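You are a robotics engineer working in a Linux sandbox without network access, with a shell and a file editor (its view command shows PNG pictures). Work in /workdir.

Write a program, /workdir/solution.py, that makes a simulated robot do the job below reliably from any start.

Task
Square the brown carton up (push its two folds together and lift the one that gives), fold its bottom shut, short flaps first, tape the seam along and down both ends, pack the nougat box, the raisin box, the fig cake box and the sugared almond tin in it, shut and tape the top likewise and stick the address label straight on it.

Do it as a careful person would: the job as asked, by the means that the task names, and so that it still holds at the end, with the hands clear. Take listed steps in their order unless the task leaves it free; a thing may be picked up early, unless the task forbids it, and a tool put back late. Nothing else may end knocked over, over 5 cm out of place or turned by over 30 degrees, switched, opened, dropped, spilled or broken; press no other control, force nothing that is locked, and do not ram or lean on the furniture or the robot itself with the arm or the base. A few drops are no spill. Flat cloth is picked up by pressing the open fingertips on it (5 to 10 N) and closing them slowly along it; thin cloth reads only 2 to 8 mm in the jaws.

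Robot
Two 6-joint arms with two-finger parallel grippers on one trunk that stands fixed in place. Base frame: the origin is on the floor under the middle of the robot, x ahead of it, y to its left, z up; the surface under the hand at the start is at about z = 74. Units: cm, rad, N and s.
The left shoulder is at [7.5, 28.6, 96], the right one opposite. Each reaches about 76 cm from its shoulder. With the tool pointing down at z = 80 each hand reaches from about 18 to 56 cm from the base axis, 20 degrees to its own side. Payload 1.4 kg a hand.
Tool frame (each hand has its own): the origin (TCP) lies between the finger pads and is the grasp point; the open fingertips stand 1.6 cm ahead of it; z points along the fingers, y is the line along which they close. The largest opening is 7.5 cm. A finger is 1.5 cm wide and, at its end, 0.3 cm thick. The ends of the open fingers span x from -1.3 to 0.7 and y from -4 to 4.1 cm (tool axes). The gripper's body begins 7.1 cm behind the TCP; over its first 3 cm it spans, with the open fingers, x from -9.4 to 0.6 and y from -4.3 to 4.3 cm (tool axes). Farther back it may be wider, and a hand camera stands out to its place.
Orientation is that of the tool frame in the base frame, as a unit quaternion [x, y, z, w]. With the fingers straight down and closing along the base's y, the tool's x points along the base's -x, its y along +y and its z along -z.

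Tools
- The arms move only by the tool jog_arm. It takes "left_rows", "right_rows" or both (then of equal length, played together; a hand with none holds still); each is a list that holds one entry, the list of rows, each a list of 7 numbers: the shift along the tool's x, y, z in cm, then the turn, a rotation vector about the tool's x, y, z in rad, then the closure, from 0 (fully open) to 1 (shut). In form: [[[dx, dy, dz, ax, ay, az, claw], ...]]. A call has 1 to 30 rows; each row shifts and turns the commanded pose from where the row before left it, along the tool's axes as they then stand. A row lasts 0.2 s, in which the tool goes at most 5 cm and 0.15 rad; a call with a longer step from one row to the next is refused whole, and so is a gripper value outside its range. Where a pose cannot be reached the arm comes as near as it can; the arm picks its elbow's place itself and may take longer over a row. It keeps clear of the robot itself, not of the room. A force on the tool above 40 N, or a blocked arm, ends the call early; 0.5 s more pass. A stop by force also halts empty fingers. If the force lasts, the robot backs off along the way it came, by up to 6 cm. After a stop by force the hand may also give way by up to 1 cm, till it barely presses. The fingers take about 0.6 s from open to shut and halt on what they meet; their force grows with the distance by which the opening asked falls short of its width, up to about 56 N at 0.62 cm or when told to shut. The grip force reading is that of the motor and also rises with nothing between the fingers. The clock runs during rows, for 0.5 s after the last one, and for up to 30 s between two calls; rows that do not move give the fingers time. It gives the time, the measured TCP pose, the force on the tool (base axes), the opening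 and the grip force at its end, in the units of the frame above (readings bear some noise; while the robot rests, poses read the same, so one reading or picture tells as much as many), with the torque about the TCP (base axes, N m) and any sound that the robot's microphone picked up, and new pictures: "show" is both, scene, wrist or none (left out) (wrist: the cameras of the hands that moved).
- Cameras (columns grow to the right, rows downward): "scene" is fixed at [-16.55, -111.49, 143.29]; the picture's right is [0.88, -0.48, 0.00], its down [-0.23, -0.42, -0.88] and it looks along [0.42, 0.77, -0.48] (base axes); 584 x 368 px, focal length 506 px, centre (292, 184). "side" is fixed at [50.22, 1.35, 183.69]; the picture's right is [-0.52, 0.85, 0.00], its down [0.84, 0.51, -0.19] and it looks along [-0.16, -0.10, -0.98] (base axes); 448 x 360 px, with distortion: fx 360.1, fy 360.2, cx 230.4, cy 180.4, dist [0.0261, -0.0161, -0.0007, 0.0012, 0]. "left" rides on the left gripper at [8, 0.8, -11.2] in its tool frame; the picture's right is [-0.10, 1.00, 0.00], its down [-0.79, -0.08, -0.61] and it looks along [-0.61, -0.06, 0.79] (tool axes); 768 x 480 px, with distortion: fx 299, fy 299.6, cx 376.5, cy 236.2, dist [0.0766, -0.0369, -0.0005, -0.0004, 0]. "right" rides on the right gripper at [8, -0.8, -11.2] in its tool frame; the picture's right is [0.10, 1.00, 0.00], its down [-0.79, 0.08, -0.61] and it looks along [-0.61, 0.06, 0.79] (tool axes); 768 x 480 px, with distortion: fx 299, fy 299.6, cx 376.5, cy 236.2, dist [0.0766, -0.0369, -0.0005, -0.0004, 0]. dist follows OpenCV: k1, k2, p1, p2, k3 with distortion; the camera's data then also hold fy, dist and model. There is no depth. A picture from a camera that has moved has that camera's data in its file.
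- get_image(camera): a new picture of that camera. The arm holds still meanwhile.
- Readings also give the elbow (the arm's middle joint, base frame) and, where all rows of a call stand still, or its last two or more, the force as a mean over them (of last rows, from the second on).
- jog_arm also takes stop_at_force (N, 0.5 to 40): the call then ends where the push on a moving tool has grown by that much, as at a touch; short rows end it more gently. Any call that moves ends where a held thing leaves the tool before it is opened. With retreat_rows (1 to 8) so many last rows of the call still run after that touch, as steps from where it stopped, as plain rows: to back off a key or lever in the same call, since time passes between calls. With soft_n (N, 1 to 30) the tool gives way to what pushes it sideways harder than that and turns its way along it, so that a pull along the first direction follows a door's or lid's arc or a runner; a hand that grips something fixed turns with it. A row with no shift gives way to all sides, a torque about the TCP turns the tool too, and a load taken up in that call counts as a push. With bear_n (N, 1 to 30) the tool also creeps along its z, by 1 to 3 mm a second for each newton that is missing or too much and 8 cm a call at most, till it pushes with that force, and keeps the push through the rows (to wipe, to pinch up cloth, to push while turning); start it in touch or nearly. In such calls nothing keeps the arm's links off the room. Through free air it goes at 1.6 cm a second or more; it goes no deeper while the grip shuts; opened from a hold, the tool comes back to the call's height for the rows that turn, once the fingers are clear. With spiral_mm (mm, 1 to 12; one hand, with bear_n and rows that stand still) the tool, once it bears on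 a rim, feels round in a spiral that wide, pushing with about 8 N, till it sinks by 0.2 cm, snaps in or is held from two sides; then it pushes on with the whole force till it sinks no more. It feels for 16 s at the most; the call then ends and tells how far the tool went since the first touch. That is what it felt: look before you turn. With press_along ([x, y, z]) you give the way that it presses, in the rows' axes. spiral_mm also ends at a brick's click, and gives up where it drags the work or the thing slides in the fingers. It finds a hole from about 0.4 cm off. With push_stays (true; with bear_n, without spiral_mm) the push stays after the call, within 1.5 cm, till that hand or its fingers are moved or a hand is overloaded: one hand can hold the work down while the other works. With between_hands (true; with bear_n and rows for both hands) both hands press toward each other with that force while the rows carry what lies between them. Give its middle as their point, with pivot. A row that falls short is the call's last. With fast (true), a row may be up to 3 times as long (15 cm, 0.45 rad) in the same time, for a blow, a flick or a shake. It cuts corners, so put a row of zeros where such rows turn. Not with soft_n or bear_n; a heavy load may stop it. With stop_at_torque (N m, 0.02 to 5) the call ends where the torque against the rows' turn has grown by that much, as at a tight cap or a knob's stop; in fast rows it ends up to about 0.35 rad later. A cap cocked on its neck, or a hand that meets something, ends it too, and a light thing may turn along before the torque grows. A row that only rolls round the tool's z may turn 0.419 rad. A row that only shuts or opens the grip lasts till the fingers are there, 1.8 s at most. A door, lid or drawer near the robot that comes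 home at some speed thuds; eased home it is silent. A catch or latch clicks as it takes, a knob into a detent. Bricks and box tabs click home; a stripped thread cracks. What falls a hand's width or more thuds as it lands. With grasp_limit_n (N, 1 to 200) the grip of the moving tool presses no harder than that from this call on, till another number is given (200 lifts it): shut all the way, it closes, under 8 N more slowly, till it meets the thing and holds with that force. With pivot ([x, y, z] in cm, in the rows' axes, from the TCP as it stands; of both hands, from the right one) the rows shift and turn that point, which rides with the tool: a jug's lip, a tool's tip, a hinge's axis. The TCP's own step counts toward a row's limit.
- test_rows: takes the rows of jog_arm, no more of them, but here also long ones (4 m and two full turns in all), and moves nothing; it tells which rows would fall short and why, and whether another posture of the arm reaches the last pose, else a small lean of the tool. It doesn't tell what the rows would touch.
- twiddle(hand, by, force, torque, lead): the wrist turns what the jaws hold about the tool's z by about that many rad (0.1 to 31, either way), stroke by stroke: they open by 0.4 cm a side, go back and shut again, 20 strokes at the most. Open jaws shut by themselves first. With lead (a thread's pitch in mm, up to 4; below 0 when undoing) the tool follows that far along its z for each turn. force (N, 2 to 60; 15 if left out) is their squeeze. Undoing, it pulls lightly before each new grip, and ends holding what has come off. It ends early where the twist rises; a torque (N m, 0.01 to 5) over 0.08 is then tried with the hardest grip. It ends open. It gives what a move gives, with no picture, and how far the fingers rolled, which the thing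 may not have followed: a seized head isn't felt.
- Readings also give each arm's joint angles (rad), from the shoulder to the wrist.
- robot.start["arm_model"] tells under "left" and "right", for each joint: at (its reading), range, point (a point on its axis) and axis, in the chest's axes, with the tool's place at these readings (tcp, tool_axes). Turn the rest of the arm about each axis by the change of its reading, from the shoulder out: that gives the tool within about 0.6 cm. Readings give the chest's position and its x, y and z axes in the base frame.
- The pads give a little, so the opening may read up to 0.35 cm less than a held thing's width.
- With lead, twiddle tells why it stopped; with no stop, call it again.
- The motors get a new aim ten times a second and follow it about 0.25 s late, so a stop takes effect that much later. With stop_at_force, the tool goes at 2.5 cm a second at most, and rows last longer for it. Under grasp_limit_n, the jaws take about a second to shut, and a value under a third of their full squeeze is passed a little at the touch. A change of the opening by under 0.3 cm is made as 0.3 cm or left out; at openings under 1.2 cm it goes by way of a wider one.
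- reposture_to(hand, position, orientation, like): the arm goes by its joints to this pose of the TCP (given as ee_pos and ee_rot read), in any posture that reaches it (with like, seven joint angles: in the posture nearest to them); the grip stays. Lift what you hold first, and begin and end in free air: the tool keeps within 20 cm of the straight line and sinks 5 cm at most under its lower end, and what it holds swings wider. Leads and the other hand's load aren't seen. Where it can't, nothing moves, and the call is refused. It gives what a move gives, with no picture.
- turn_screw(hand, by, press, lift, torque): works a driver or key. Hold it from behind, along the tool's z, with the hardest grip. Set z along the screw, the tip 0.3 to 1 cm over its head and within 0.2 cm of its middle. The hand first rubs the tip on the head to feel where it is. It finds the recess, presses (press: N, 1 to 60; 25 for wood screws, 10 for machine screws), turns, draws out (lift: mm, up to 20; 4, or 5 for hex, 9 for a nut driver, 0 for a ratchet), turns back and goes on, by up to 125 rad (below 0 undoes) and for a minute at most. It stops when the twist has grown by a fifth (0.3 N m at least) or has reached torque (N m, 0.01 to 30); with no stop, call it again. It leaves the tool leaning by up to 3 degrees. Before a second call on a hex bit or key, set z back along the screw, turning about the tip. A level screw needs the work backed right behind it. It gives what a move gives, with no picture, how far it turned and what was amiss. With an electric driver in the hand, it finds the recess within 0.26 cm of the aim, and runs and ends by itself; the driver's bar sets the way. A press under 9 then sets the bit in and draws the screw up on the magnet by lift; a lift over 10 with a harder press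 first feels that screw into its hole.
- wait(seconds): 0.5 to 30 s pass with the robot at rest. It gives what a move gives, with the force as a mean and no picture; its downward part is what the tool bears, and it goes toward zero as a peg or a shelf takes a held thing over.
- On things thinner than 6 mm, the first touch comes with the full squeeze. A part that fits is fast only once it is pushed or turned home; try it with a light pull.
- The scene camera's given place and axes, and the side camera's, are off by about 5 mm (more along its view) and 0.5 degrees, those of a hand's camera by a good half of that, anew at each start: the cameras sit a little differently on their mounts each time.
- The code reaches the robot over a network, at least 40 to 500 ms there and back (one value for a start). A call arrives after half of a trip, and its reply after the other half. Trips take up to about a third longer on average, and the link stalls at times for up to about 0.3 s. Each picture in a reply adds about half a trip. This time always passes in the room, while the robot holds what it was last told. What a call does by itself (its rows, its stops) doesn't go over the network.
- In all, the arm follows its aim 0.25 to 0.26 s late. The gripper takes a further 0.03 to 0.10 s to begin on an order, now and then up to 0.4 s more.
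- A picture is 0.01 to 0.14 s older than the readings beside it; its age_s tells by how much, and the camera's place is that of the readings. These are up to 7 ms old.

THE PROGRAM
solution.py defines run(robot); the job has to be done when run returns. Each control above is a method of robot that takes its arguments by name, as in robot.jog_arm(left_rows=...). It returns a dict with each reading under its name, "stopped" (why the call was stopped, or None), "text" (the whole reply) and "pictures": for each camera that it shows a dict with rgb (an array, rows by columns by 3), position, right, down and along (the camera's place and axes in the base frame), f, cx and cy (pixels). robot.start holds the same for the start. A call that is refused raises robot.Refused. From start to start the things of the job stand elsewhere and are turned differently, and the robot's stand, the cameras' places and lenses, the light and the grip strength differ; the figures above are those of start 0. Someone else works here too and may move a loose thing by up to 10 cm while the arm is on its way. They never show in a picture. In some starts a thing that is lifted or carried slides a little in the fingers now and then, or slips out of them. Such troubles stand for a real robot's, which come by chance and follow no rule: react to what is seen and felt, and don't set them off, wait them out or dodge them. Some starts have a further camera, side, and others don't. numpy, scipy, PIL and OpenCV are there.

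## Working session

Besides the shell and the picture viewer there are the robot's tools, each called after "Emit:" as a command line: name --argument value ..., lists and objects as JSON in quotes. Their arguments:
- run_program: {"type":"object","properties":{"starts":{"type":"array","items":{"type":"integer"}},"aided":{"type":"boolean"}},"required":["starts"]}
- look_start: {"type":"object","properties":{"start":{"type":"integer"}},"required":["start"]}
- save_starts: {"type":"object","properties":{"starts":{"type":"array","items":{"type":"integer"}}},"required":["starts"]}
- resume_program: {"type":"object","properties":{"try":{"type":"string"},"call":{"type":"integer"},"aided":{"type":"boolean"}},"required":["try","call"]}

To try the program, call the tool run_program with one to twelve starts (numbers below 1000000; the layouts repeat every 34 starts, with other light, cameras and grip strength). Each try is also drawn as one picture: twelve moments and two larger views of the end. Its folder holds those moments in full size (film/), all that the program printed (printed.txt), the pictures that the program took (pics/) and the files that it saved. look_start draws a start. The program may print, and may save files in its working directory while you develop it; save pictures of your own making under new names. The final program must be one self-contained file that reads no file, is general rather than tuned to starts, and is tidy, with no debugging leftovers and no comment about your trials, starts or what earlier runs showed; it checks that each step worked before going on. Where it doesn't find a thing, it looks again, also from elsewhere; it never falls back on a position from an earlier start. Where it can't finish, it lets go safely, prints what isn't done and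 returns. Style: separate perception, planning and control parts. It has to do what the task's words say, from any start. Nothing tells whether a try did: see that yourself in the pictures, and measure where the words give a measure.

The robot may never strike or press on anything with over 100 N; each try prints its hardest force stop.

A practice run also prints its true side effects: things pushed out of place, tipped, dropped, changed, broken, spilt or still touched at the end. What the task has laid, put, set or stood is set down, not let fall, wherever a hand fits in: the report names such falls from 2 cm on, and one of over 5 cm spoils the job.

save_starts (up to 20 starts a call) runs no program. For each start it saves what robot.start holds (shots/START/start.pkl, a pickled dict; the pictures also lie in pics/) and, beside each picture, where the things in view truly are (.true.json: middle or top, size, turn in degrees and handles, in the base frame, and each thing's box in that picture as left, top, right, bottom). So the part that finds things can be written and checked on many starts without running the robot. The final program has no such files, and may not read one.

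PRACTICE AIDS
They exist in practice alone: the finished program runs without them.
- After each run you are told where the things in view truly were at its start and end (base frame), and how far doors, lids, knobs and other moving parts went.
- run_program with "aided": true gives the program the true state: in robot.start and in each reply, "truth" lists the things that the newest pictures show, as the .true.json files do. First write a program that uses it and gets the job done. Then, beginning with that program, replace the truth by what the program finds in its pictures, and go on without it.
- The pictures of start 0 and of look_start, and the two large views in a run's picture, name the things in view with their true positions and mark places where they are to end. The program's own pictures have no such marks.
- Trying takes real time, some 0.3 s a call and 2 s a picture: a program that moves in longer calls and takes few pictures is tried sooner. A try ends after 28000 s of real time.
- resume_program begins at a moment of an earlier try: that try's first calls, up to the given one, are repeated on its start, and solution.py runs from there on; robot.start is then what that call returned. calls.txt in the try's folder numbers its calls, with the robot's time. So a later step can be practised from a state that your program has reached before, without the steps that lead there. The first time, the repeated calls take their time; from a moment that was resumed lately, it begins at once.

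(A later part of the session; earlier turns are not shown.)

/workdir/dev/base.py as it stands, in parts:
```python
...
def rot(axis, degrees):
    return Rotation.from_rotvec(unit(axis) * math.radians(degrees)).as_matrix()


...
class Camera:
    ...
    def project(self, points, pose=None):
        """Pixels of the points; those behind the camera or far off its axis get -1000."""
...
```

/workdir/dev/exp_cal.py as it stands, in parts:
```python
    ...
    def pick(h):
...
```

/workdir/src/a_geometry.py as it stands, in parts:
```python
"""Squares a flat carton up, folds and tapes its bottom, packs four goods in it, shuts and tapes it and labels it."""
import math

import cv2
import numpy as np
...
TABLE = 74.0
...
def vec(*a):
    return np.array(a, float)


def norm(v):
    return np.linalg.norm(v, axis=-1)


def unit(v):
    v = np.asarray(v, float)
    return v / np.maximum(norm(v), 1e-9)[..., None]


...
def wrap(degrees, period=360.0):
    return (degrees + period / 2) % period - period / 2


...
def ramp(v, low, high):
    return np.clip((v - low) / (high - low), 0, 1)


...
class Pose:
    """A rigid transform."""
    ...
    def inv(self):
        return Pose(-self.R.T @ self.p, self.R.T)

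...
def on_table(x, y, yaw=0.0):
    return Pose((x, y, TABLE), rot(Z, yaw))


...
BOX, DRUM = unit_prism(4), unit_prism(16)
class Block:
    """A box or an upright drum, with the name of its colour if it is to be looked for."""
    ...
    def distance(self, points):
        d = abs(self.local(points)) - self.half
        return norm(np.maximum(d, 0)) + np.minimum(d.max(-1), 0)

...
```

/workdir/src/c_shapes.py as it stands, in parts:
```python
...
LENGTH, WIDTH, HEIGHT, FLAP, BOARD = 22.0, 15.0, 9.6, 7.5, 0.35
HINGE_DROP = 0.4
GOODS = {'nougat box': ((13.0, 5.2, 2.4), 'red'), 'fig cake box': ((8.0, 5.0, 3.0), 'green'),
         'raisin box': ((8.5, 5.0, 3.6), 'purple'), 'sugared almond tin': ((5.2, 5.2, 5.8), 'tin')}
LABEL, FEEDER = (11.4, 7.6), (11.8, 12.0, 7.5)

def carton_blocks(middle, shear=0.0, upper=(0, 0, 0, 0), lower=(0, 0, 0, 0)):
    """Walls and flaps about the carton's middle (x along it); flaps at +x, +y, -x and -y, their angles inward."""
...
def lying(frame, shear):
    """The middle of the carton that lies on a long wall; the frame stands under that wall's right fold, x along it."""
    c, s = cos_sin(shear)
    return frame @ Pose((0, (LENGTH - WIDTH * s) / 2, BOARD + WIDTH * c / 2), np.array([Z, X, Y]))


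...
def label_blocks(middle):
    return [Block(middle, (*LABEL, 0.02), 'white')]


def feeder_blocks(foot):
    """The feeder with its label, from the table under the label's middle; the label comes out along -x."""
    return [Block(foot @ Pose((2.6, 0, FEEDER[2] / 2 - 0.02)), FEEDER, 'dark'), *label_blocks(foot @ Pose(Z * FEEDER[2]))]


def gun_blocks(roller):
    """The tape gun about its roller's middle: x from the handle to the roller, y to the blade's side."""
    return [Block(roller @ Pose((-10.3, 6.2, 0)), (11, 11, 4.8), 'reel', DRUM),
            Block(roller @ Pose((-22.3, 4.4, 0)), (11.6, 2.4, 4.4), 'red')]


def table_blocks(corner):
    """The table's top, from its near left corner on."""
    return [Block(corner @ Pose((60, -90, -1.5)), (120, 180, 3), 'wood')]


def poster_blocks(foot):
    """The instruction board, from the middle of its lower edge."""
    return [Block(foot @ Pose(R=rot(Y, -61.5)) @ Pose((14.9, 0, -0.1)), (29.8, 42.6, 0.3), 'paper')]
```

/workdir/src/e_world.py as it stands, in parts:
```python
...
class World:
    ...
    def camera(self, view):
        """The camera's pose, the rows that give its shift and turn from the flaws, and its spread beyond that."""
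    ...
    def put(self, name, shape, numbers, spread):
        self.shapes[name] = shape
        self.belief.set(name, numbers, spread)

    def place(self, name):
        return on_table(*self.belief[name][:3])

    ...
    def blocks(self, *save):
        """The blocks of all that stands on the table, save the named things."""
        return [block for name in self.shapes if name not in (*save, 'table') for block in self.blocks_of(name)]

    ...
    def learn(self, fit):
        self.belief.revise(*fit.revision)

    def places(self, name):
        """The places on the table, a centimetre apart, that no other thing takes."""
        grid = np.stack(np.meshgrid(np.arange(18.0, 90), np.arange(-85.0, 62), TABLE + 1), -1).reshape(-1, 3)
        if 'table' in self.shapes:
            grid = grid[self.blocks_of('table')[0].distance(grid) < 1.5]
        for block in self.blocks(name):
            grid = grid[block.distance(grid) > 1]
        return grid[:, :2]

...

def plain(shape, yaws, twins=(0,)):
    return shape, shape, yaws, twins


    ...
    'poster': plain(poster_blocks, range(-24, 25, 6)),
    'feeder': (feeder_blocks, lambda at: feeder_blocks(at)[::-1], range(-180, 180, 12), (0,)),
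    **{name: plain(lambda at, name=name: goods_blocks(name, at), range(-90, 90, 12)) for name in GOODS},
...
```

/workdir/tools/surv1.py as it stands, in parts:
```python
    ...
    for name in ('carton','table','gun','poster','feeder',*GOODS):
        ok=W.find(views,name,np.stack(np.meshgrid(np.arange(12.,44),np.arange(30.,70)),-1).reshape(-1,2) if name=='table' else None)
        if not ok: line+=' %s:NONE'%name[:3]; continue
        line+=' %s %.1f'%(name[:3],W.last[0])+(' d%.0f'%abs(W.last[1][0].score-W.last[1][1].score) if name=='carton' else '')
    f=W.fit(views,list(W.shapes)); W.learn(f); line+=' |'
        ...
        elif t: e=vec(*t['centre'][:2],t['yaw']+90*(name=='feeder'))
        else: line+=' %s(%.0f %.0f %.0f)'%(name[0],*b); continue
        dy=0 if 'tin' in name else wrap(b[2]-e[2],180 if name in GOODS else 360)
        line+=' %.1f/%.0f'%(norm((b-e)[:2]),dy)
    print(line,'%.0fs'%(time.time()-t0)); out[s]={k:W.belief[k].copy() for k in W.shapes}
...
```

```bash
cd /workdir; python3 - <<'E'
s=open('src/c_shapes.py').read()
s=s.replace("LABEL, FEEDER = (11.4, 7.6), (11.8, 12.0, 7.5)","LABEL, FEEDER_HEIGHT = (11.4, 7.6), 7.5")
s=s.replace("[Block(foot @ Pose((2.6, 0, FEEDER[2] / 2 - 0.02)), FEEDER, 'dark'), *label_blocks(foot @ Pose(Z * FEEDER[2]))]","[*label_blocks(foot @ Pose(Z * FEEDER_HEIGHT)), Block(foot @ Pose((2.95, 0, 3.8)), (10.9, 11.7, 7.1), 'dark')]")
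s=s.replace("(11, 11, 4.8), 'reel'","(10.3, 10.3, 5.0), 'reel'").replace("Pose((-22.3, 4.4, 0)), (11.6, 2.4, 4.4), 'red')]","Pose((-22.55, 4.4, 0.1)), (12.2, 2.0, 3.0), 'red'),\n            Block(roller @ Pose((-0.6, 0.8, 0)), (3.6, 4.2, 5.4))]")
s=s.replace("Pose((60, -90, -1.5)), (120, 180, 3)","Pose((60, -90, -0.2)), (120, 180, 0.4)").replace("rot(Y, -61.5)) @ Pose((14.9, 0, -0.1)), (29.8, 42.6, 0.3)","rot(Y, -60.8)) @ Pose((15.1, 0, -0.1)), (30.2, 42.3, 0.3)")
open('src/c_shapes.py','w').write(s)
s=open('src/e_world.py').read()
s=s.replace("(feeder_blocks, lambda at: feeder_blocks(at)[::-1], range(-180, 180, 12), (0,))","(feeder_blocks, label_likeness, range(-90, 90, 12), (0, 180))").replace("def plain(","def label_likeness(foot):\n    return feeder_blocks(foot)[:1]\n\n\ndef plain(")
open('src/e_world.py','w').write(s)
E
(python3 tools/surv1.py "range(0,17)" n1 > /tmp/o1 &  python3 tools/surv1.py "range(17,34)" n2 > /tmp/o2; wait); cat /tmp/o1 /tmp/o2 | sed 's/ 0\./ ./g; s/-0\b/0/g'
```

```text
 0 car .7 d24 tab:NONE gun .5 pos .7 fee .7 nou .7 fig .8 rai .8 sug .7 | .7/0 g(44 -52 13) p(67 -23 0) .4/0 .5/0 .6/0 .8/0 .2/0 4s
 1 car .5 d11 tab .3 gun .4 pos .7 fee .6 nou .6 fig .7 rai .6 sug .5 | .4/-1 t(25 52 0) g(50 -50 47) p(72 -22 -5) 1.3/1 1.5/-1 .8/1 1.1/0 6.9/0 4s
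 2 car .6 d18 tab .3 gun .4 pos .7 fee .7 nou .4 fig .7 rai .5 sug .5 | 1.0/-1 t(25 36 0) g(49 -63 13) p(73 -33 0) .6/0 .7/0 .6/0 .2/0 .6/0 4s
 3 car .5 d25 tab:NONE gun .3 pos .6 fee .7 nou .7 fig .7 rai .7 sug .4 | .6/0 g(48 -51 16) p(67 -25 4) .5/-1 .7/-1 .5/0 .5/1 .8/0 4s
 4 car .6 d32 tab .3 gun .4 pos .6 fee .7 nou .6 fig .7 rai .7 sug .5 | .7/0 t(29 50 0) g(56 -51 30) p(74 -23 1) .4/0 .3/0 .4/0 .3/0 .6/0 3s
 5 car .6 d21 tab .3 gun .4 pos .7 fee .7 nou .5 fig .7 rai .6 sug .6 | .5/0 t(24 50 0) g(56 -51 1) p(71 -15 -2) .2/1 .6/0 .2/1 .3/0 .1/0 4s
 6 car .5 d25 tab .3 gun .5 pos .6 fee .6 nou .6 fig .7 rai .7 sug .4 | .5/0 t(24 50 0) g(47 -48 17) p(69 -23 9) .2/0 .3/-4 .2/0 .1/0 .5/0 4s
 7 car .4 d20 tab .4 gun .5 pos .6 fee .7 nou .6 fig .8 rai .7 sug .6 | .4/0 t(34 40 0) g(66 -47 36) p(84 -31 -3) .1/0 .3/0 .1/0 .2/0 .8/0 3s
 8 car .6 d25 tab .3 gun .3 pos .7 fee .7 nou .6 fig .7 rai .6 sug .4 | .8/-1 t(24 55 0) g(49 -43 13) p(72 -13 0) .3/-1 .1/0 .3/-1 .2/0 .4/0 4s
 9 car .7 d32 tab .4 gun .4 pos .7 fee .3 nou .6 fig .8 rai .7 sug .5 | 1.0/-1 t(30 50 0) g(62 -51 28) p(77 -17 8) 53.7/-157 .6/1 .4/0 .4/-1 8.5/0 3s
10 car .6 d21 tab .4 gun .5 pos .7 fee .6 nou .5 fig .6 rai .6 sug .6 | .9/-1 t(24 46 0) g(50 -56 2) p(67 -27 9) .5/1 .5/1 .2/0 .5/0 .3/0 3s
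11 car .4 d18 tab .2 gun .3 pos .7 fee .5 nou .4 fig .6 rai .5 sug:NONE | 1.7/0 t(34 49 0) g(58 -48 8) p(73 -23 1) 1.3/0 1.0/1 1.4/1 1.1/0 3s
12 car .7 d29 tab .3 gun .5 pos .6 fee .7 nou .6 fig .7 rai .6 sug .6 | .4/0 t(29 45 0) g(63 -56 -14) p(71 -14 3) .4/-1 .6/0 .4/1 .3/0 9.4/0 3s
13 car .5 d28 tab .3 gun .4 pos .6 fee .5 nou .7 fig .7 rai .6 sug .5 | .5/0 t(29 46 0) g(62 -49 16) p(72 -12 -5) .2/-3 .1/-1 .3/0 .6/0 .2/0 3s
14 car .4 d4 tab .3 gun .5 pos .7 fee .4 nou .5 fig .7 rai .6 sug .5 | .6/-1 t(35 42 0) g(60 -57 14) p(83 -27 0) 31.5/139 .9/2 .7/0 1.0/2 1.1/0 3s
15 car .3 d4 tab .4 gun .3 pos .6 fee .3 nou .6 fig .6 rai .6 sug .6 | 15.3/0 t(29 46 0) g(52 -60 7) p(74 -27 -5) 28.4/-127 .2/-1 .7/0 .2/-1 1.1/0 3s
16 car .6 d22 tab .3 gun .4 pos .7 fee .7 nou .7 fig .8 rai .6 sug .5 | .8/-1 t(20 35 0) g(47 -62 7) p(64 -44 -7) .5/0 .5/0 .6/-1 .2/0 .6/0 4s
17 car .3 d12 tab .3 gun .3 pos .7 fee .4 nou .6 fig .7 rai .6 sug .6 | 16.3/180 t(29 40 0) g(51 -63 -11) p(69 -18 -10) 21.3/47 1.0/0 .9/-1 .4/0 .4/0 3s
18 car .6 d24 tab .4 gun .5 pos .6 fee .7 nou .7 fig .7 rai .7 sug .6 | .7/-1 t(35 41 0) g(59 -58 14) p(82 -28 -1) .1/-3 .5/-1 .2/1 .4/0 .7/0 3s
19 car .7 d10 tab .3 gun .5 pos .7 fee .6 nou .6 fig .7 rai .7 sug .7 | .2/-1 t(25 37 0) g(50 -65 2) p(71 -38 4) 1.1/1 .8/3 .7/-1 1.0/1 .1/0 3s
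20 car .6 d31 tab .2 gun .3 pos .6 fee .6 nou .6 fig .7 rai .6 sug .5 | .9/0 t(19 51 0) g(41 -51 17) p(58 -32 3) .4/0 .4/0 .1/-1 .2/0 8.9/0 4s
21 car .7 d22 tab .3 gun .5 pos .7 fee .7 nou .7 fig .8 rai .6 sug .6 | .3/0 t(24 56 0) g(54 -42 25) p(72 -4 1) .7/0 .5/0 .7/1 .8/0 .3/0 4s
22 car .6 d17 tab .4 gun .5 pos .6 fee .4 nou .5 fig .7 rai .6 sug .4 | 1.0/-1 t(25 55 0) g(49 -43 14) p(72 -13 0) 31.4/132 .2/0 .6/0 .4/-1 .1/0 4s
23 car .6 d17 tab:NONE gun .4 pos .6 fee .7 nou .5 fig .7 rai .7 sug .5 | .3/0 g(62 -61 4) p(73 -20 0) .5/0 1.3/0 .6/0 .5/0 .4/0 4s
24 car .5 d15 tab .3 gun .4 pos .6 fee .5 nou .6 fig .7 rai .5 sug .6 | 1.1/-1 t(35 41 0) g(68 -61 16) p(79 -27 -5) .5/6 .8/-2 .7/-1 .4/0 .4/0 3s
25 car .5 d25 tab .3 gun .4 pos .6 fee .7 nou .6 fig .7 rai .6 sug .4 | .6/0 t(24 51 0) g(50 -47 13) p(73 -17 0) 1.1/1 1.2/1 .7/1 1.2/0 .6/0 4s
26 car .6 d14 tab .3 gun .5 pos .6 fee .6 nou .6 fig .7 rai .5 sug .6 | 1.1/-1 t(24 56 0) g(51 -41 19) p(68 -19 2) .2/1 .6/0 .3/0 .3/1 .4/0 4s
27 car .6 d16 tab .3 gun .2 pos .5 fee .6 nou .4 fig .6 rai .6 sug .5 | .9/0 t(29 36 0) g(59 -44 -170) p(69 -27 -11) .1/2 .2/1 .4/1 .4/0 4.9/0 3s
28 car .5 d17 tab .3 gun .5 pos .6 fee .6 nou .5 fig .6 rai .5 sug .6 | .4/-1 t(34 41 0) g(64 -52 33) p(82 -33 -1) .4/-1 .7/-2 .4/0 .7/1 .2/0 3s
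29 car .4 d13 tab:NONE gun .4 pos .2 fee .5 nou .5 fig .5 rai .5 sug .2 | 1.8/-1 g(48 -58 -7) p(81 -47 12) 1.5/6 1.7/-1 1.6/-1 1.5/0 30.3/0 4s
30 car .6 d24 tab .3 gun .5 pos .6 fee .6 nou .6 fig .7 rai .6 sug .5 | 1.4/-1 t(29 40 0) g(61 -54 28) p(77 -28 0) .9/1 .6/0 1.1/1 1.0/0 .8/0 3s
31 car .7 d31 tab .2 gun .3 pos .7 fee .8 nou .6 fig .8 rai .6 sug .4 | .6/0 t(19 45 0) g(46 -61 51) p(68 -21 0) .7/0 .6/0 .7/1 .7/0 4.3/0 4s
32 car .5 d32 tab .3 gun .5 pos .6 fee .6 nou .5 fig .6 rai .5 sug .4 | .4/-1 t(35 51 0) g(59 -43 11) p(81 -20 -8) .9/-3 72.4/-52 .5/0 .8/0 .6/0 3s
33 car .6 d15 tab .4 gun .5 pos .6 fee .6 nou .5 fig .6 rai .7 sug .6 | .3/-1 t(24 55 0) g(48 -42 31) p(72 -15 3) .4/0 81.2/43 .2/0 .4/-1 .3/0 4s
```

```bash
cd /workdir; python3 - <<'E'
s=open('src/d_vision.py').read()
s=s[:s.index('def search(')]+'''def search(views, poses, blocks, places, yaws, count=4):
    """Unlike poses (x, y, yaw) at which the tops of the blocks, given about the origin, best suit the colours seen."""
    probes = []
    for block in (block for block in blocks if block.paint):
        lid = Block(block.pose @ Pose(Z * block.half[2]), (*2 * block.half[:2], 0.02), block.paint, block.form)
        rim = np.array([np.mean(piece, 0) for piece, _ in Outline.pieces(lid, lid.pose @ (500 * Z))])
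        rim = rim[::math.ceil(len(rim) / (16 + len(rim) / 4))]
        outward = unit((rim / lid.half) ** (9 if block.form is BOX else 1) * (1, 1, 0))
        probes.append((block.paint, lid.pose @ np.stack([rim - outward * min(1.5, lid.half[:2].min()), rim + outward * 1.8], 1)))
    places = np.c_[places, np.zeros(len(places))]
    middle = probes[0][1].mean((0, 1))
    if norm(middle[:2]) < 3:
        ring = [places + middle + d for d in (0, 1.5 * X, -1.5 * X, 1.5 * Y, -1.5 * Y)]
        seen = [pick(view.paint(probes[0][0]), uv) * view.inside(uv)
                for view, pose in zip(views, poses) for uv in (view.project(points, pose) for points in ring)]
        places = places[np.argsort(-np.sum(seen, 0))[:int(150 + 3 * np.prod(blocks[0].half[:2]))]]
    total, shown = np.zeros((2, len(yaws), len(places)))
    for i, yaw in enumerate(yaws):
        for paint, pairs in probes:
            points = places[:, None, None] + pairs @ rot(Z, yaw).T
            for view, pose in zip(views, poses):
                uv = view.project(points, pose)
                visible = (view.inside(uv) & ~view.hidden(uv, norm(points - pose.p))).all(-1)
                total[i] += (pick(view.paint(paint), uv) @ (1, -1) * visible).sum(1)
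                shown[i] += visible.sum(1)
    scores, found = total / (shown + sum(len(pairs) for _, pairs in probes)), []
    while len(found) < count and scores.max() > (0.5 * found[0][0] if found else 0.05):
        i, j = np.unravel_index(scores.argmax(), scores.shape)
        found.append((scores[i, j], vec(*places[j, :2], yaws[i])))
        scores[np.ix_(abs(wrap(np.array(yaws) - yaws[i])) < 21, norm(places - places[j]) < 4)] = 0
    return [numbers for _, numbers in found]
'''
s=s.replace("""    'tin': lambda a, b, v: (np.maximum(ramp(b - a, 0.25, 0.55) * ramp(a, 0.05, 0.15) * ramp(a, 0.44, 0.36),
                                       ramp(b, 0.0, -0.25) * ramp(a, 0.12, -0.05)),),""","""    'gold': lambda a, b, v: (ramp(b - a, 0.25, 0.55), ramp(a, 0.05, 0.15), ramp(a, 0.44, 0.36)),
    'tin': lambda a, b, v: (np.maximum(np.prod(PAINTS['gold'](a, b, v), 0), ramp(b, 0.0, -0.25) * ramp(a, 0.12, -0.05)),),""")
open('src/d_vision.py','w').write(s)
s=open('src/c_shapes.py').read()
s=s.replace('''    """The table's top, from its near left corner on."""
    return [Block(corner @ Pose((60, -90, -0.2)), (120, 180, 0.4), 'wood')]''','''    """The table's top from its near left corner on, with covers on its far and right sides, which are not looked for."""
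    return [Block(corner @ Pose((22, -52, -0.2)), (44, 104, 0.4), 'wood'),
            Block(corner @ Pose((44, -52, -0.2)), (2, 106, 0.9)), Block(corner @ Pose((22, -104, -0.2)), (46, 2, 0.9))]''')
open('src/c_shapes.py','w').write(s)
s=open('src/e_world.py').read()
s=s[:s.index('    def places(self')]+'''    def spare(self, points):
        """How far the points lie within the table's near and left edges."""
        return ((self.place('table').inv() @ points)[..., :2] * (1, -1)).min(-1)

    def places(self, name):
        """The places, a centimetre apart, where the thing may be."""
        grid = np.stack(np.meshgrid(np.arange(14.0, 92), np.arange(-85.0, 70), TABLE + 1), -1).reshape(-1, 3)
        if name == 'table':
            return grid[(grid[:, 0] < 45) & (grid[:, 1] > 20), :2]
        if 'table' in self.shapes:
            grid = grid[self.spare(grid) > 0]
        for block in self.blocks(name):
            grid = grid[block.distance(grid) > 1]
        return grid[:, :2]

    def find(self, views, name):
        """Looks for a thing all over the table; True if it is there."""
        shape, likeness, yaws, twins = LOOKS[name]
        spread = (1.5, 1.5, 1.0 if len(yaws) == 1 else 6.0)
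        tries = []
        for numbers in search(views, [self.camera(view)[0] for view in views], likeness(on_table(0, 0)), self.places(name), yaws):
            for twin in twins:
                self.put(name, shape, numbers + (0, 0, twin), spread)
                tries.append((self.fit(views, [name]), numbers + (0, 0, twin)))
        tries = [(fit, numbers) for fit, numbers in tries if fit.shows(name)]
        self.shapes.pop(name, None)
        if tries:
            fit, numbers = max(tries, key=lambda tried: tried[0].score * tried[0].support(name)[1])
            self.put(name, shape, numbers, spread)
            self.learn(fit)
            self.last = fit
        return bool(tries)


def flat_carton(middle):
    return carton_blocks(lying(middle @ Pose(Y * -3.5), 88), 88)


def lying_gun(reel):
    return gun_blocks(reel @ Pose((10.3, -6.2, 2.9)))


def flat_likeness(middle):
    return [Block(middle @ Pose(Z * 0.5), (24.4, 37.2, 1), 'brown')]


def tin_likeness(foot):
    size = GOODS[TIN][0]
    return [Block(foot @ Pose(Z * size[2] / 2), size, 'gold', DRUM)]


# For each thing: its shape, the likeness that is searched for, the yaws to try, and turns that leave the likeness alike.
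LOOKS = {
    'carton': (flat_carton, flat_likeness, range(-90, 90, 6), (0, 180)),
    'table': (table_blocks, table_blocks, [0], [0]),
    'gun': (lying_gun, lying_gun, range(-180, 180, 10), [0]),
    'poster': (poster_blocks, poster_blocks, range(-24, 25, 6), [0]),
    'feeder': (feeder_blocks, feeder_blocks, range(-180, 180, 12), [0]),
    **{name: (partial(goods_blocks, name), partial(goods_blocks, name), range(-90, 90, 12), [0]) for name in GOODS},
    TIN: (partial(goods_blocks, TIN), tin_likeness, [0], [0]),
}
'''
open('src/e_world.py','w').write(s)
s=open('src/d_vision.py').read()
s=s.replace('''        return found, found / max(sum(w.sum() for w in weights), 1e-6)
''','''        return found, found / max(sum(w.sum() for w in weights), 1e-6)

    def shows(self, name):
        amount, share = self.support(name)
        return amount > 5 and share > 0.42
''')
open('src/d_vision.py','w').write(s)
s=open('src/a_geometry.py').read().replace("import math\n","import math\nfrom functools import partial\n"); open('src/a_geometry.py','w').write(s)
s=open('src/c_shapes.py').read().replace("HINGE_DROP = 0.4\n","HINGE_DROP = 0.4\nTIN = 'sugared almond tin'\n").replace("'sugared almond tin': ((5.2","TIN: ((5.2"); open('src/c_shapes.py','w').write(s)
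s=open('tools/surv1.py').read()
s=s.replace("W.find(views,name,np.stack(np.meshgrid(np.arange(12.,44),np.arange(30.,70)),-1).reshape(-1,2) if name=='table' else None)","W.find(views,name)")
s=s.replace("line+=' %s %.1f'%(name[:3],W.last[0])+(' d%.0f'%abs(W.last[1][0].score-W.last[1][1].score) if name=='carton' else '')","line+=' %.0f'%(W.last.support()[1]*10)")
s=s.replace("else: line+=' %s(%.0f %.0f %.0f)'%(name[0],*b); continue","else: line+=' g%.0f'%b[2] if name=='gun' else ''; continue").replace("line+=' %.1f/%.0f'%(norm((b-e)[:2]),dy)","line+=' %s %.1f/%.0f'%(name[:3],norm((b-e)[:2]),dy) if norm((b-e)[:2])>1.6 or abs(dy)>4 else ''")
open('tools/surv1.py','w').write(s)
E
(python3 tools/surv1.py "range(0,34)" n > /tmp/o1 &  python3 tools/surv1.py "range(0,34)" s > /tmp/o2; wait); paste /tmp/o1 /tmp/o2
```

```text
 0 8 8 8 9 8 7 9 9 7 | g13 6s	 0 8 9 8 9 7 6 9 8 7 | g13 8s
 1 7 9 8 9 7 6 8 9 7 | g23 sug 1.6/0 6s	 1 8 9 8 9 7 5 8 8 6 | g29 8s
 2 7 9 8 9 7 4 8 8 6 | g13 6s	 2 7 9 8 9 7 nou:NONE 8 8 6 | g13 7s
 3 8 4 8 9 8 6 9 9 6 | g17 6s	 3 8 7 8 9 8 5 8 9 6 | g15 8s
 4 8 9 8 9 8 6 8 9 7 | g9 5s	 4 8 9 8 9 8 6 8 9 6 | g26 8s
 5 8 9 8 9 8 6 9 8 6 | g1 6s	 5 8 9 8 9 8 6 9 8 6 | g1 7s
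 6 8 9 8 9 7 5 8 9 7 | g17 6s	 6 8 9 8 9 7 5 8 9 6 | g17 7s
 7 7 8 8 9 8 6 8 9 6 | g36 5s	 7 7 9 8 9 8 6 8 9 6 | g36 7s
 8 8 8 8 9 8 6 9 9 6 | g13 6s	 8 8 6 8 9 8 nou:NONE 8 9 6 | g13 7s
 9 8 9 8 10 fee:NONE 6 8 8 7 | g28 5s	 9 8 9 8 9 8 6 8 8 6 | g26 7s
10 8 9 8 9 6 6 8 9 6 | g2 5s	10 8 9 8 9 6 5 8 8 6 | g1 7s
11 8 8 7 9 7 5 8 9 sug:NONE | car 1.6/-0 g8 5s	11 8 9 8 9 7 5 8 8 sug:NONE | g8 7s
12 8 8 7 9 7 6 8 9 5 | g-14 5s	12 8 9 7 8 7 6 8 9 5 | g-11 7s
13 8 9 8 9 fee:NONE 6 9 9 6 | g16 5s	13 8 9 8 9 7 6 8 9 6 | g15 8s
14 8 9 8 9 5 5 9 9 6 | g14 fee 0.6/11 5s	14 8 9 8 9 7 5 8 9 5 | g14 7s
15 8 9 8 9 fee:NONE 6 9 9 6 | g16 5s	15 8 9 8 9 7 6 8 9 6 | g16 7s
16 8 9 8 9 8 6 9 9 6 | g7 6s	16 8 9 8 9 7 6 8 8 6 | g7 8s
17 8 9 8 9 fee:NONE 5 9 9 7 | g6 5s	17 8 9 8 9 7 5 8 8 6 | g6 7s
18 8 9 8 10 7 6 8 9 6 | g14 5s	18 8 9 8 9 8 6 8 8 6 | g13 7s
19 8 8 7 9 8 5 9 9 5 | g2 5s	19 8 9 8 9 8 5 8 8 5 | g2 7s
20 7 8 8 9 7 7 8 8 6 | g17 6s	20 7 8 7 9 7 7 8 8 6 | g14 7s
21 8 9 7 9 7 5 8 8 5 | g25 6s	21 8 9 7 9 7 5 8 8 5 | g25 7s
22 8 9 8 9 fee:NONE 7 8 9 7 | g15 6s	22 8 9 8 9 7 6 7 9 6 | g14 7s
23 8 8 7 8 8 6 8 8 6 | g4 6s	23 8 8 8 8 8 5 8 8 5 | g4 7s
24 8 9 8 9 6 5 9 9 6 | g16 5s	24 8 9 8 9 7 5 8 8 5 | g16 7s
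25 7 9 8 9 8 7 9 9 6 | g13 6s	25 7 9 8 9 8 7 9 9 6 | g13 7s
26 8 9 8 9 7 6 8 9 6 | g18 5s	26 8 9 8 9 7 5 8 8 6 | g18 8s
27 7 9 8 8 7 6 8 9 6 | g14 5s	27 8 9 8 8 7 6 8 8 6 | g14 7s
28 8 9 8 9 7 6 8 9 6 | g33 5s	28 8 9 8 9 8 5 8 8 6 | g33 7s
29 6 8 7 5 5 7 8 8 6 | g-7 fee 1.0/5 5s	29 7 8 7 6 6 6 8 8 6 | g-7 7s
30 8 9 8 9 7 6 8 9 6 | g28 5s	30 8 9 8 9 8 6 8 8 6 | g28 7s
31 8 8 8 9 8 7 9 9 6 | g52 5s	31 8 9 8 9 8 7 9 9 6 | g13 7s
32 8 8 7 9 5 5 9 9 5 | g11 fee 3.9/-97 5s	32 8 9 8 9 7 5 9 8 5 | g11 7s
33 8 9 8 10 8 6 8 9 6 | g32 nou 82.3/22 5s	33 8 9 8 9 7 4 8 9 6 | g32 nou 82.2/22 8s
```

```bash
cd /workdir; ls; wc -l src/*.py dev/*.py
```

```text
dev
pics
runs
shots
solution.py
src
start0
tools
view
   152 src/a_geometry.py
    98 src/b_arms.py
    65 src/c_shapes.py
   252 src/d_vision.py
   198 src/e_world.py
   208 dev/base.py
   124 dev/debug.py
   113 dev/exp.py
    26 dev/exp2.py
    15 dev/exp3.py
    23 dev/exp_cal.py
    28 dev/exp_chain.py
    54 dev/exp_square.py
   113 dev/exp_v1.py
   158 dev/plan.py
   181 dev/rig.py
   439 dev/steps.py
   439 dev/steps_aided_v1.py
  2686 total
```

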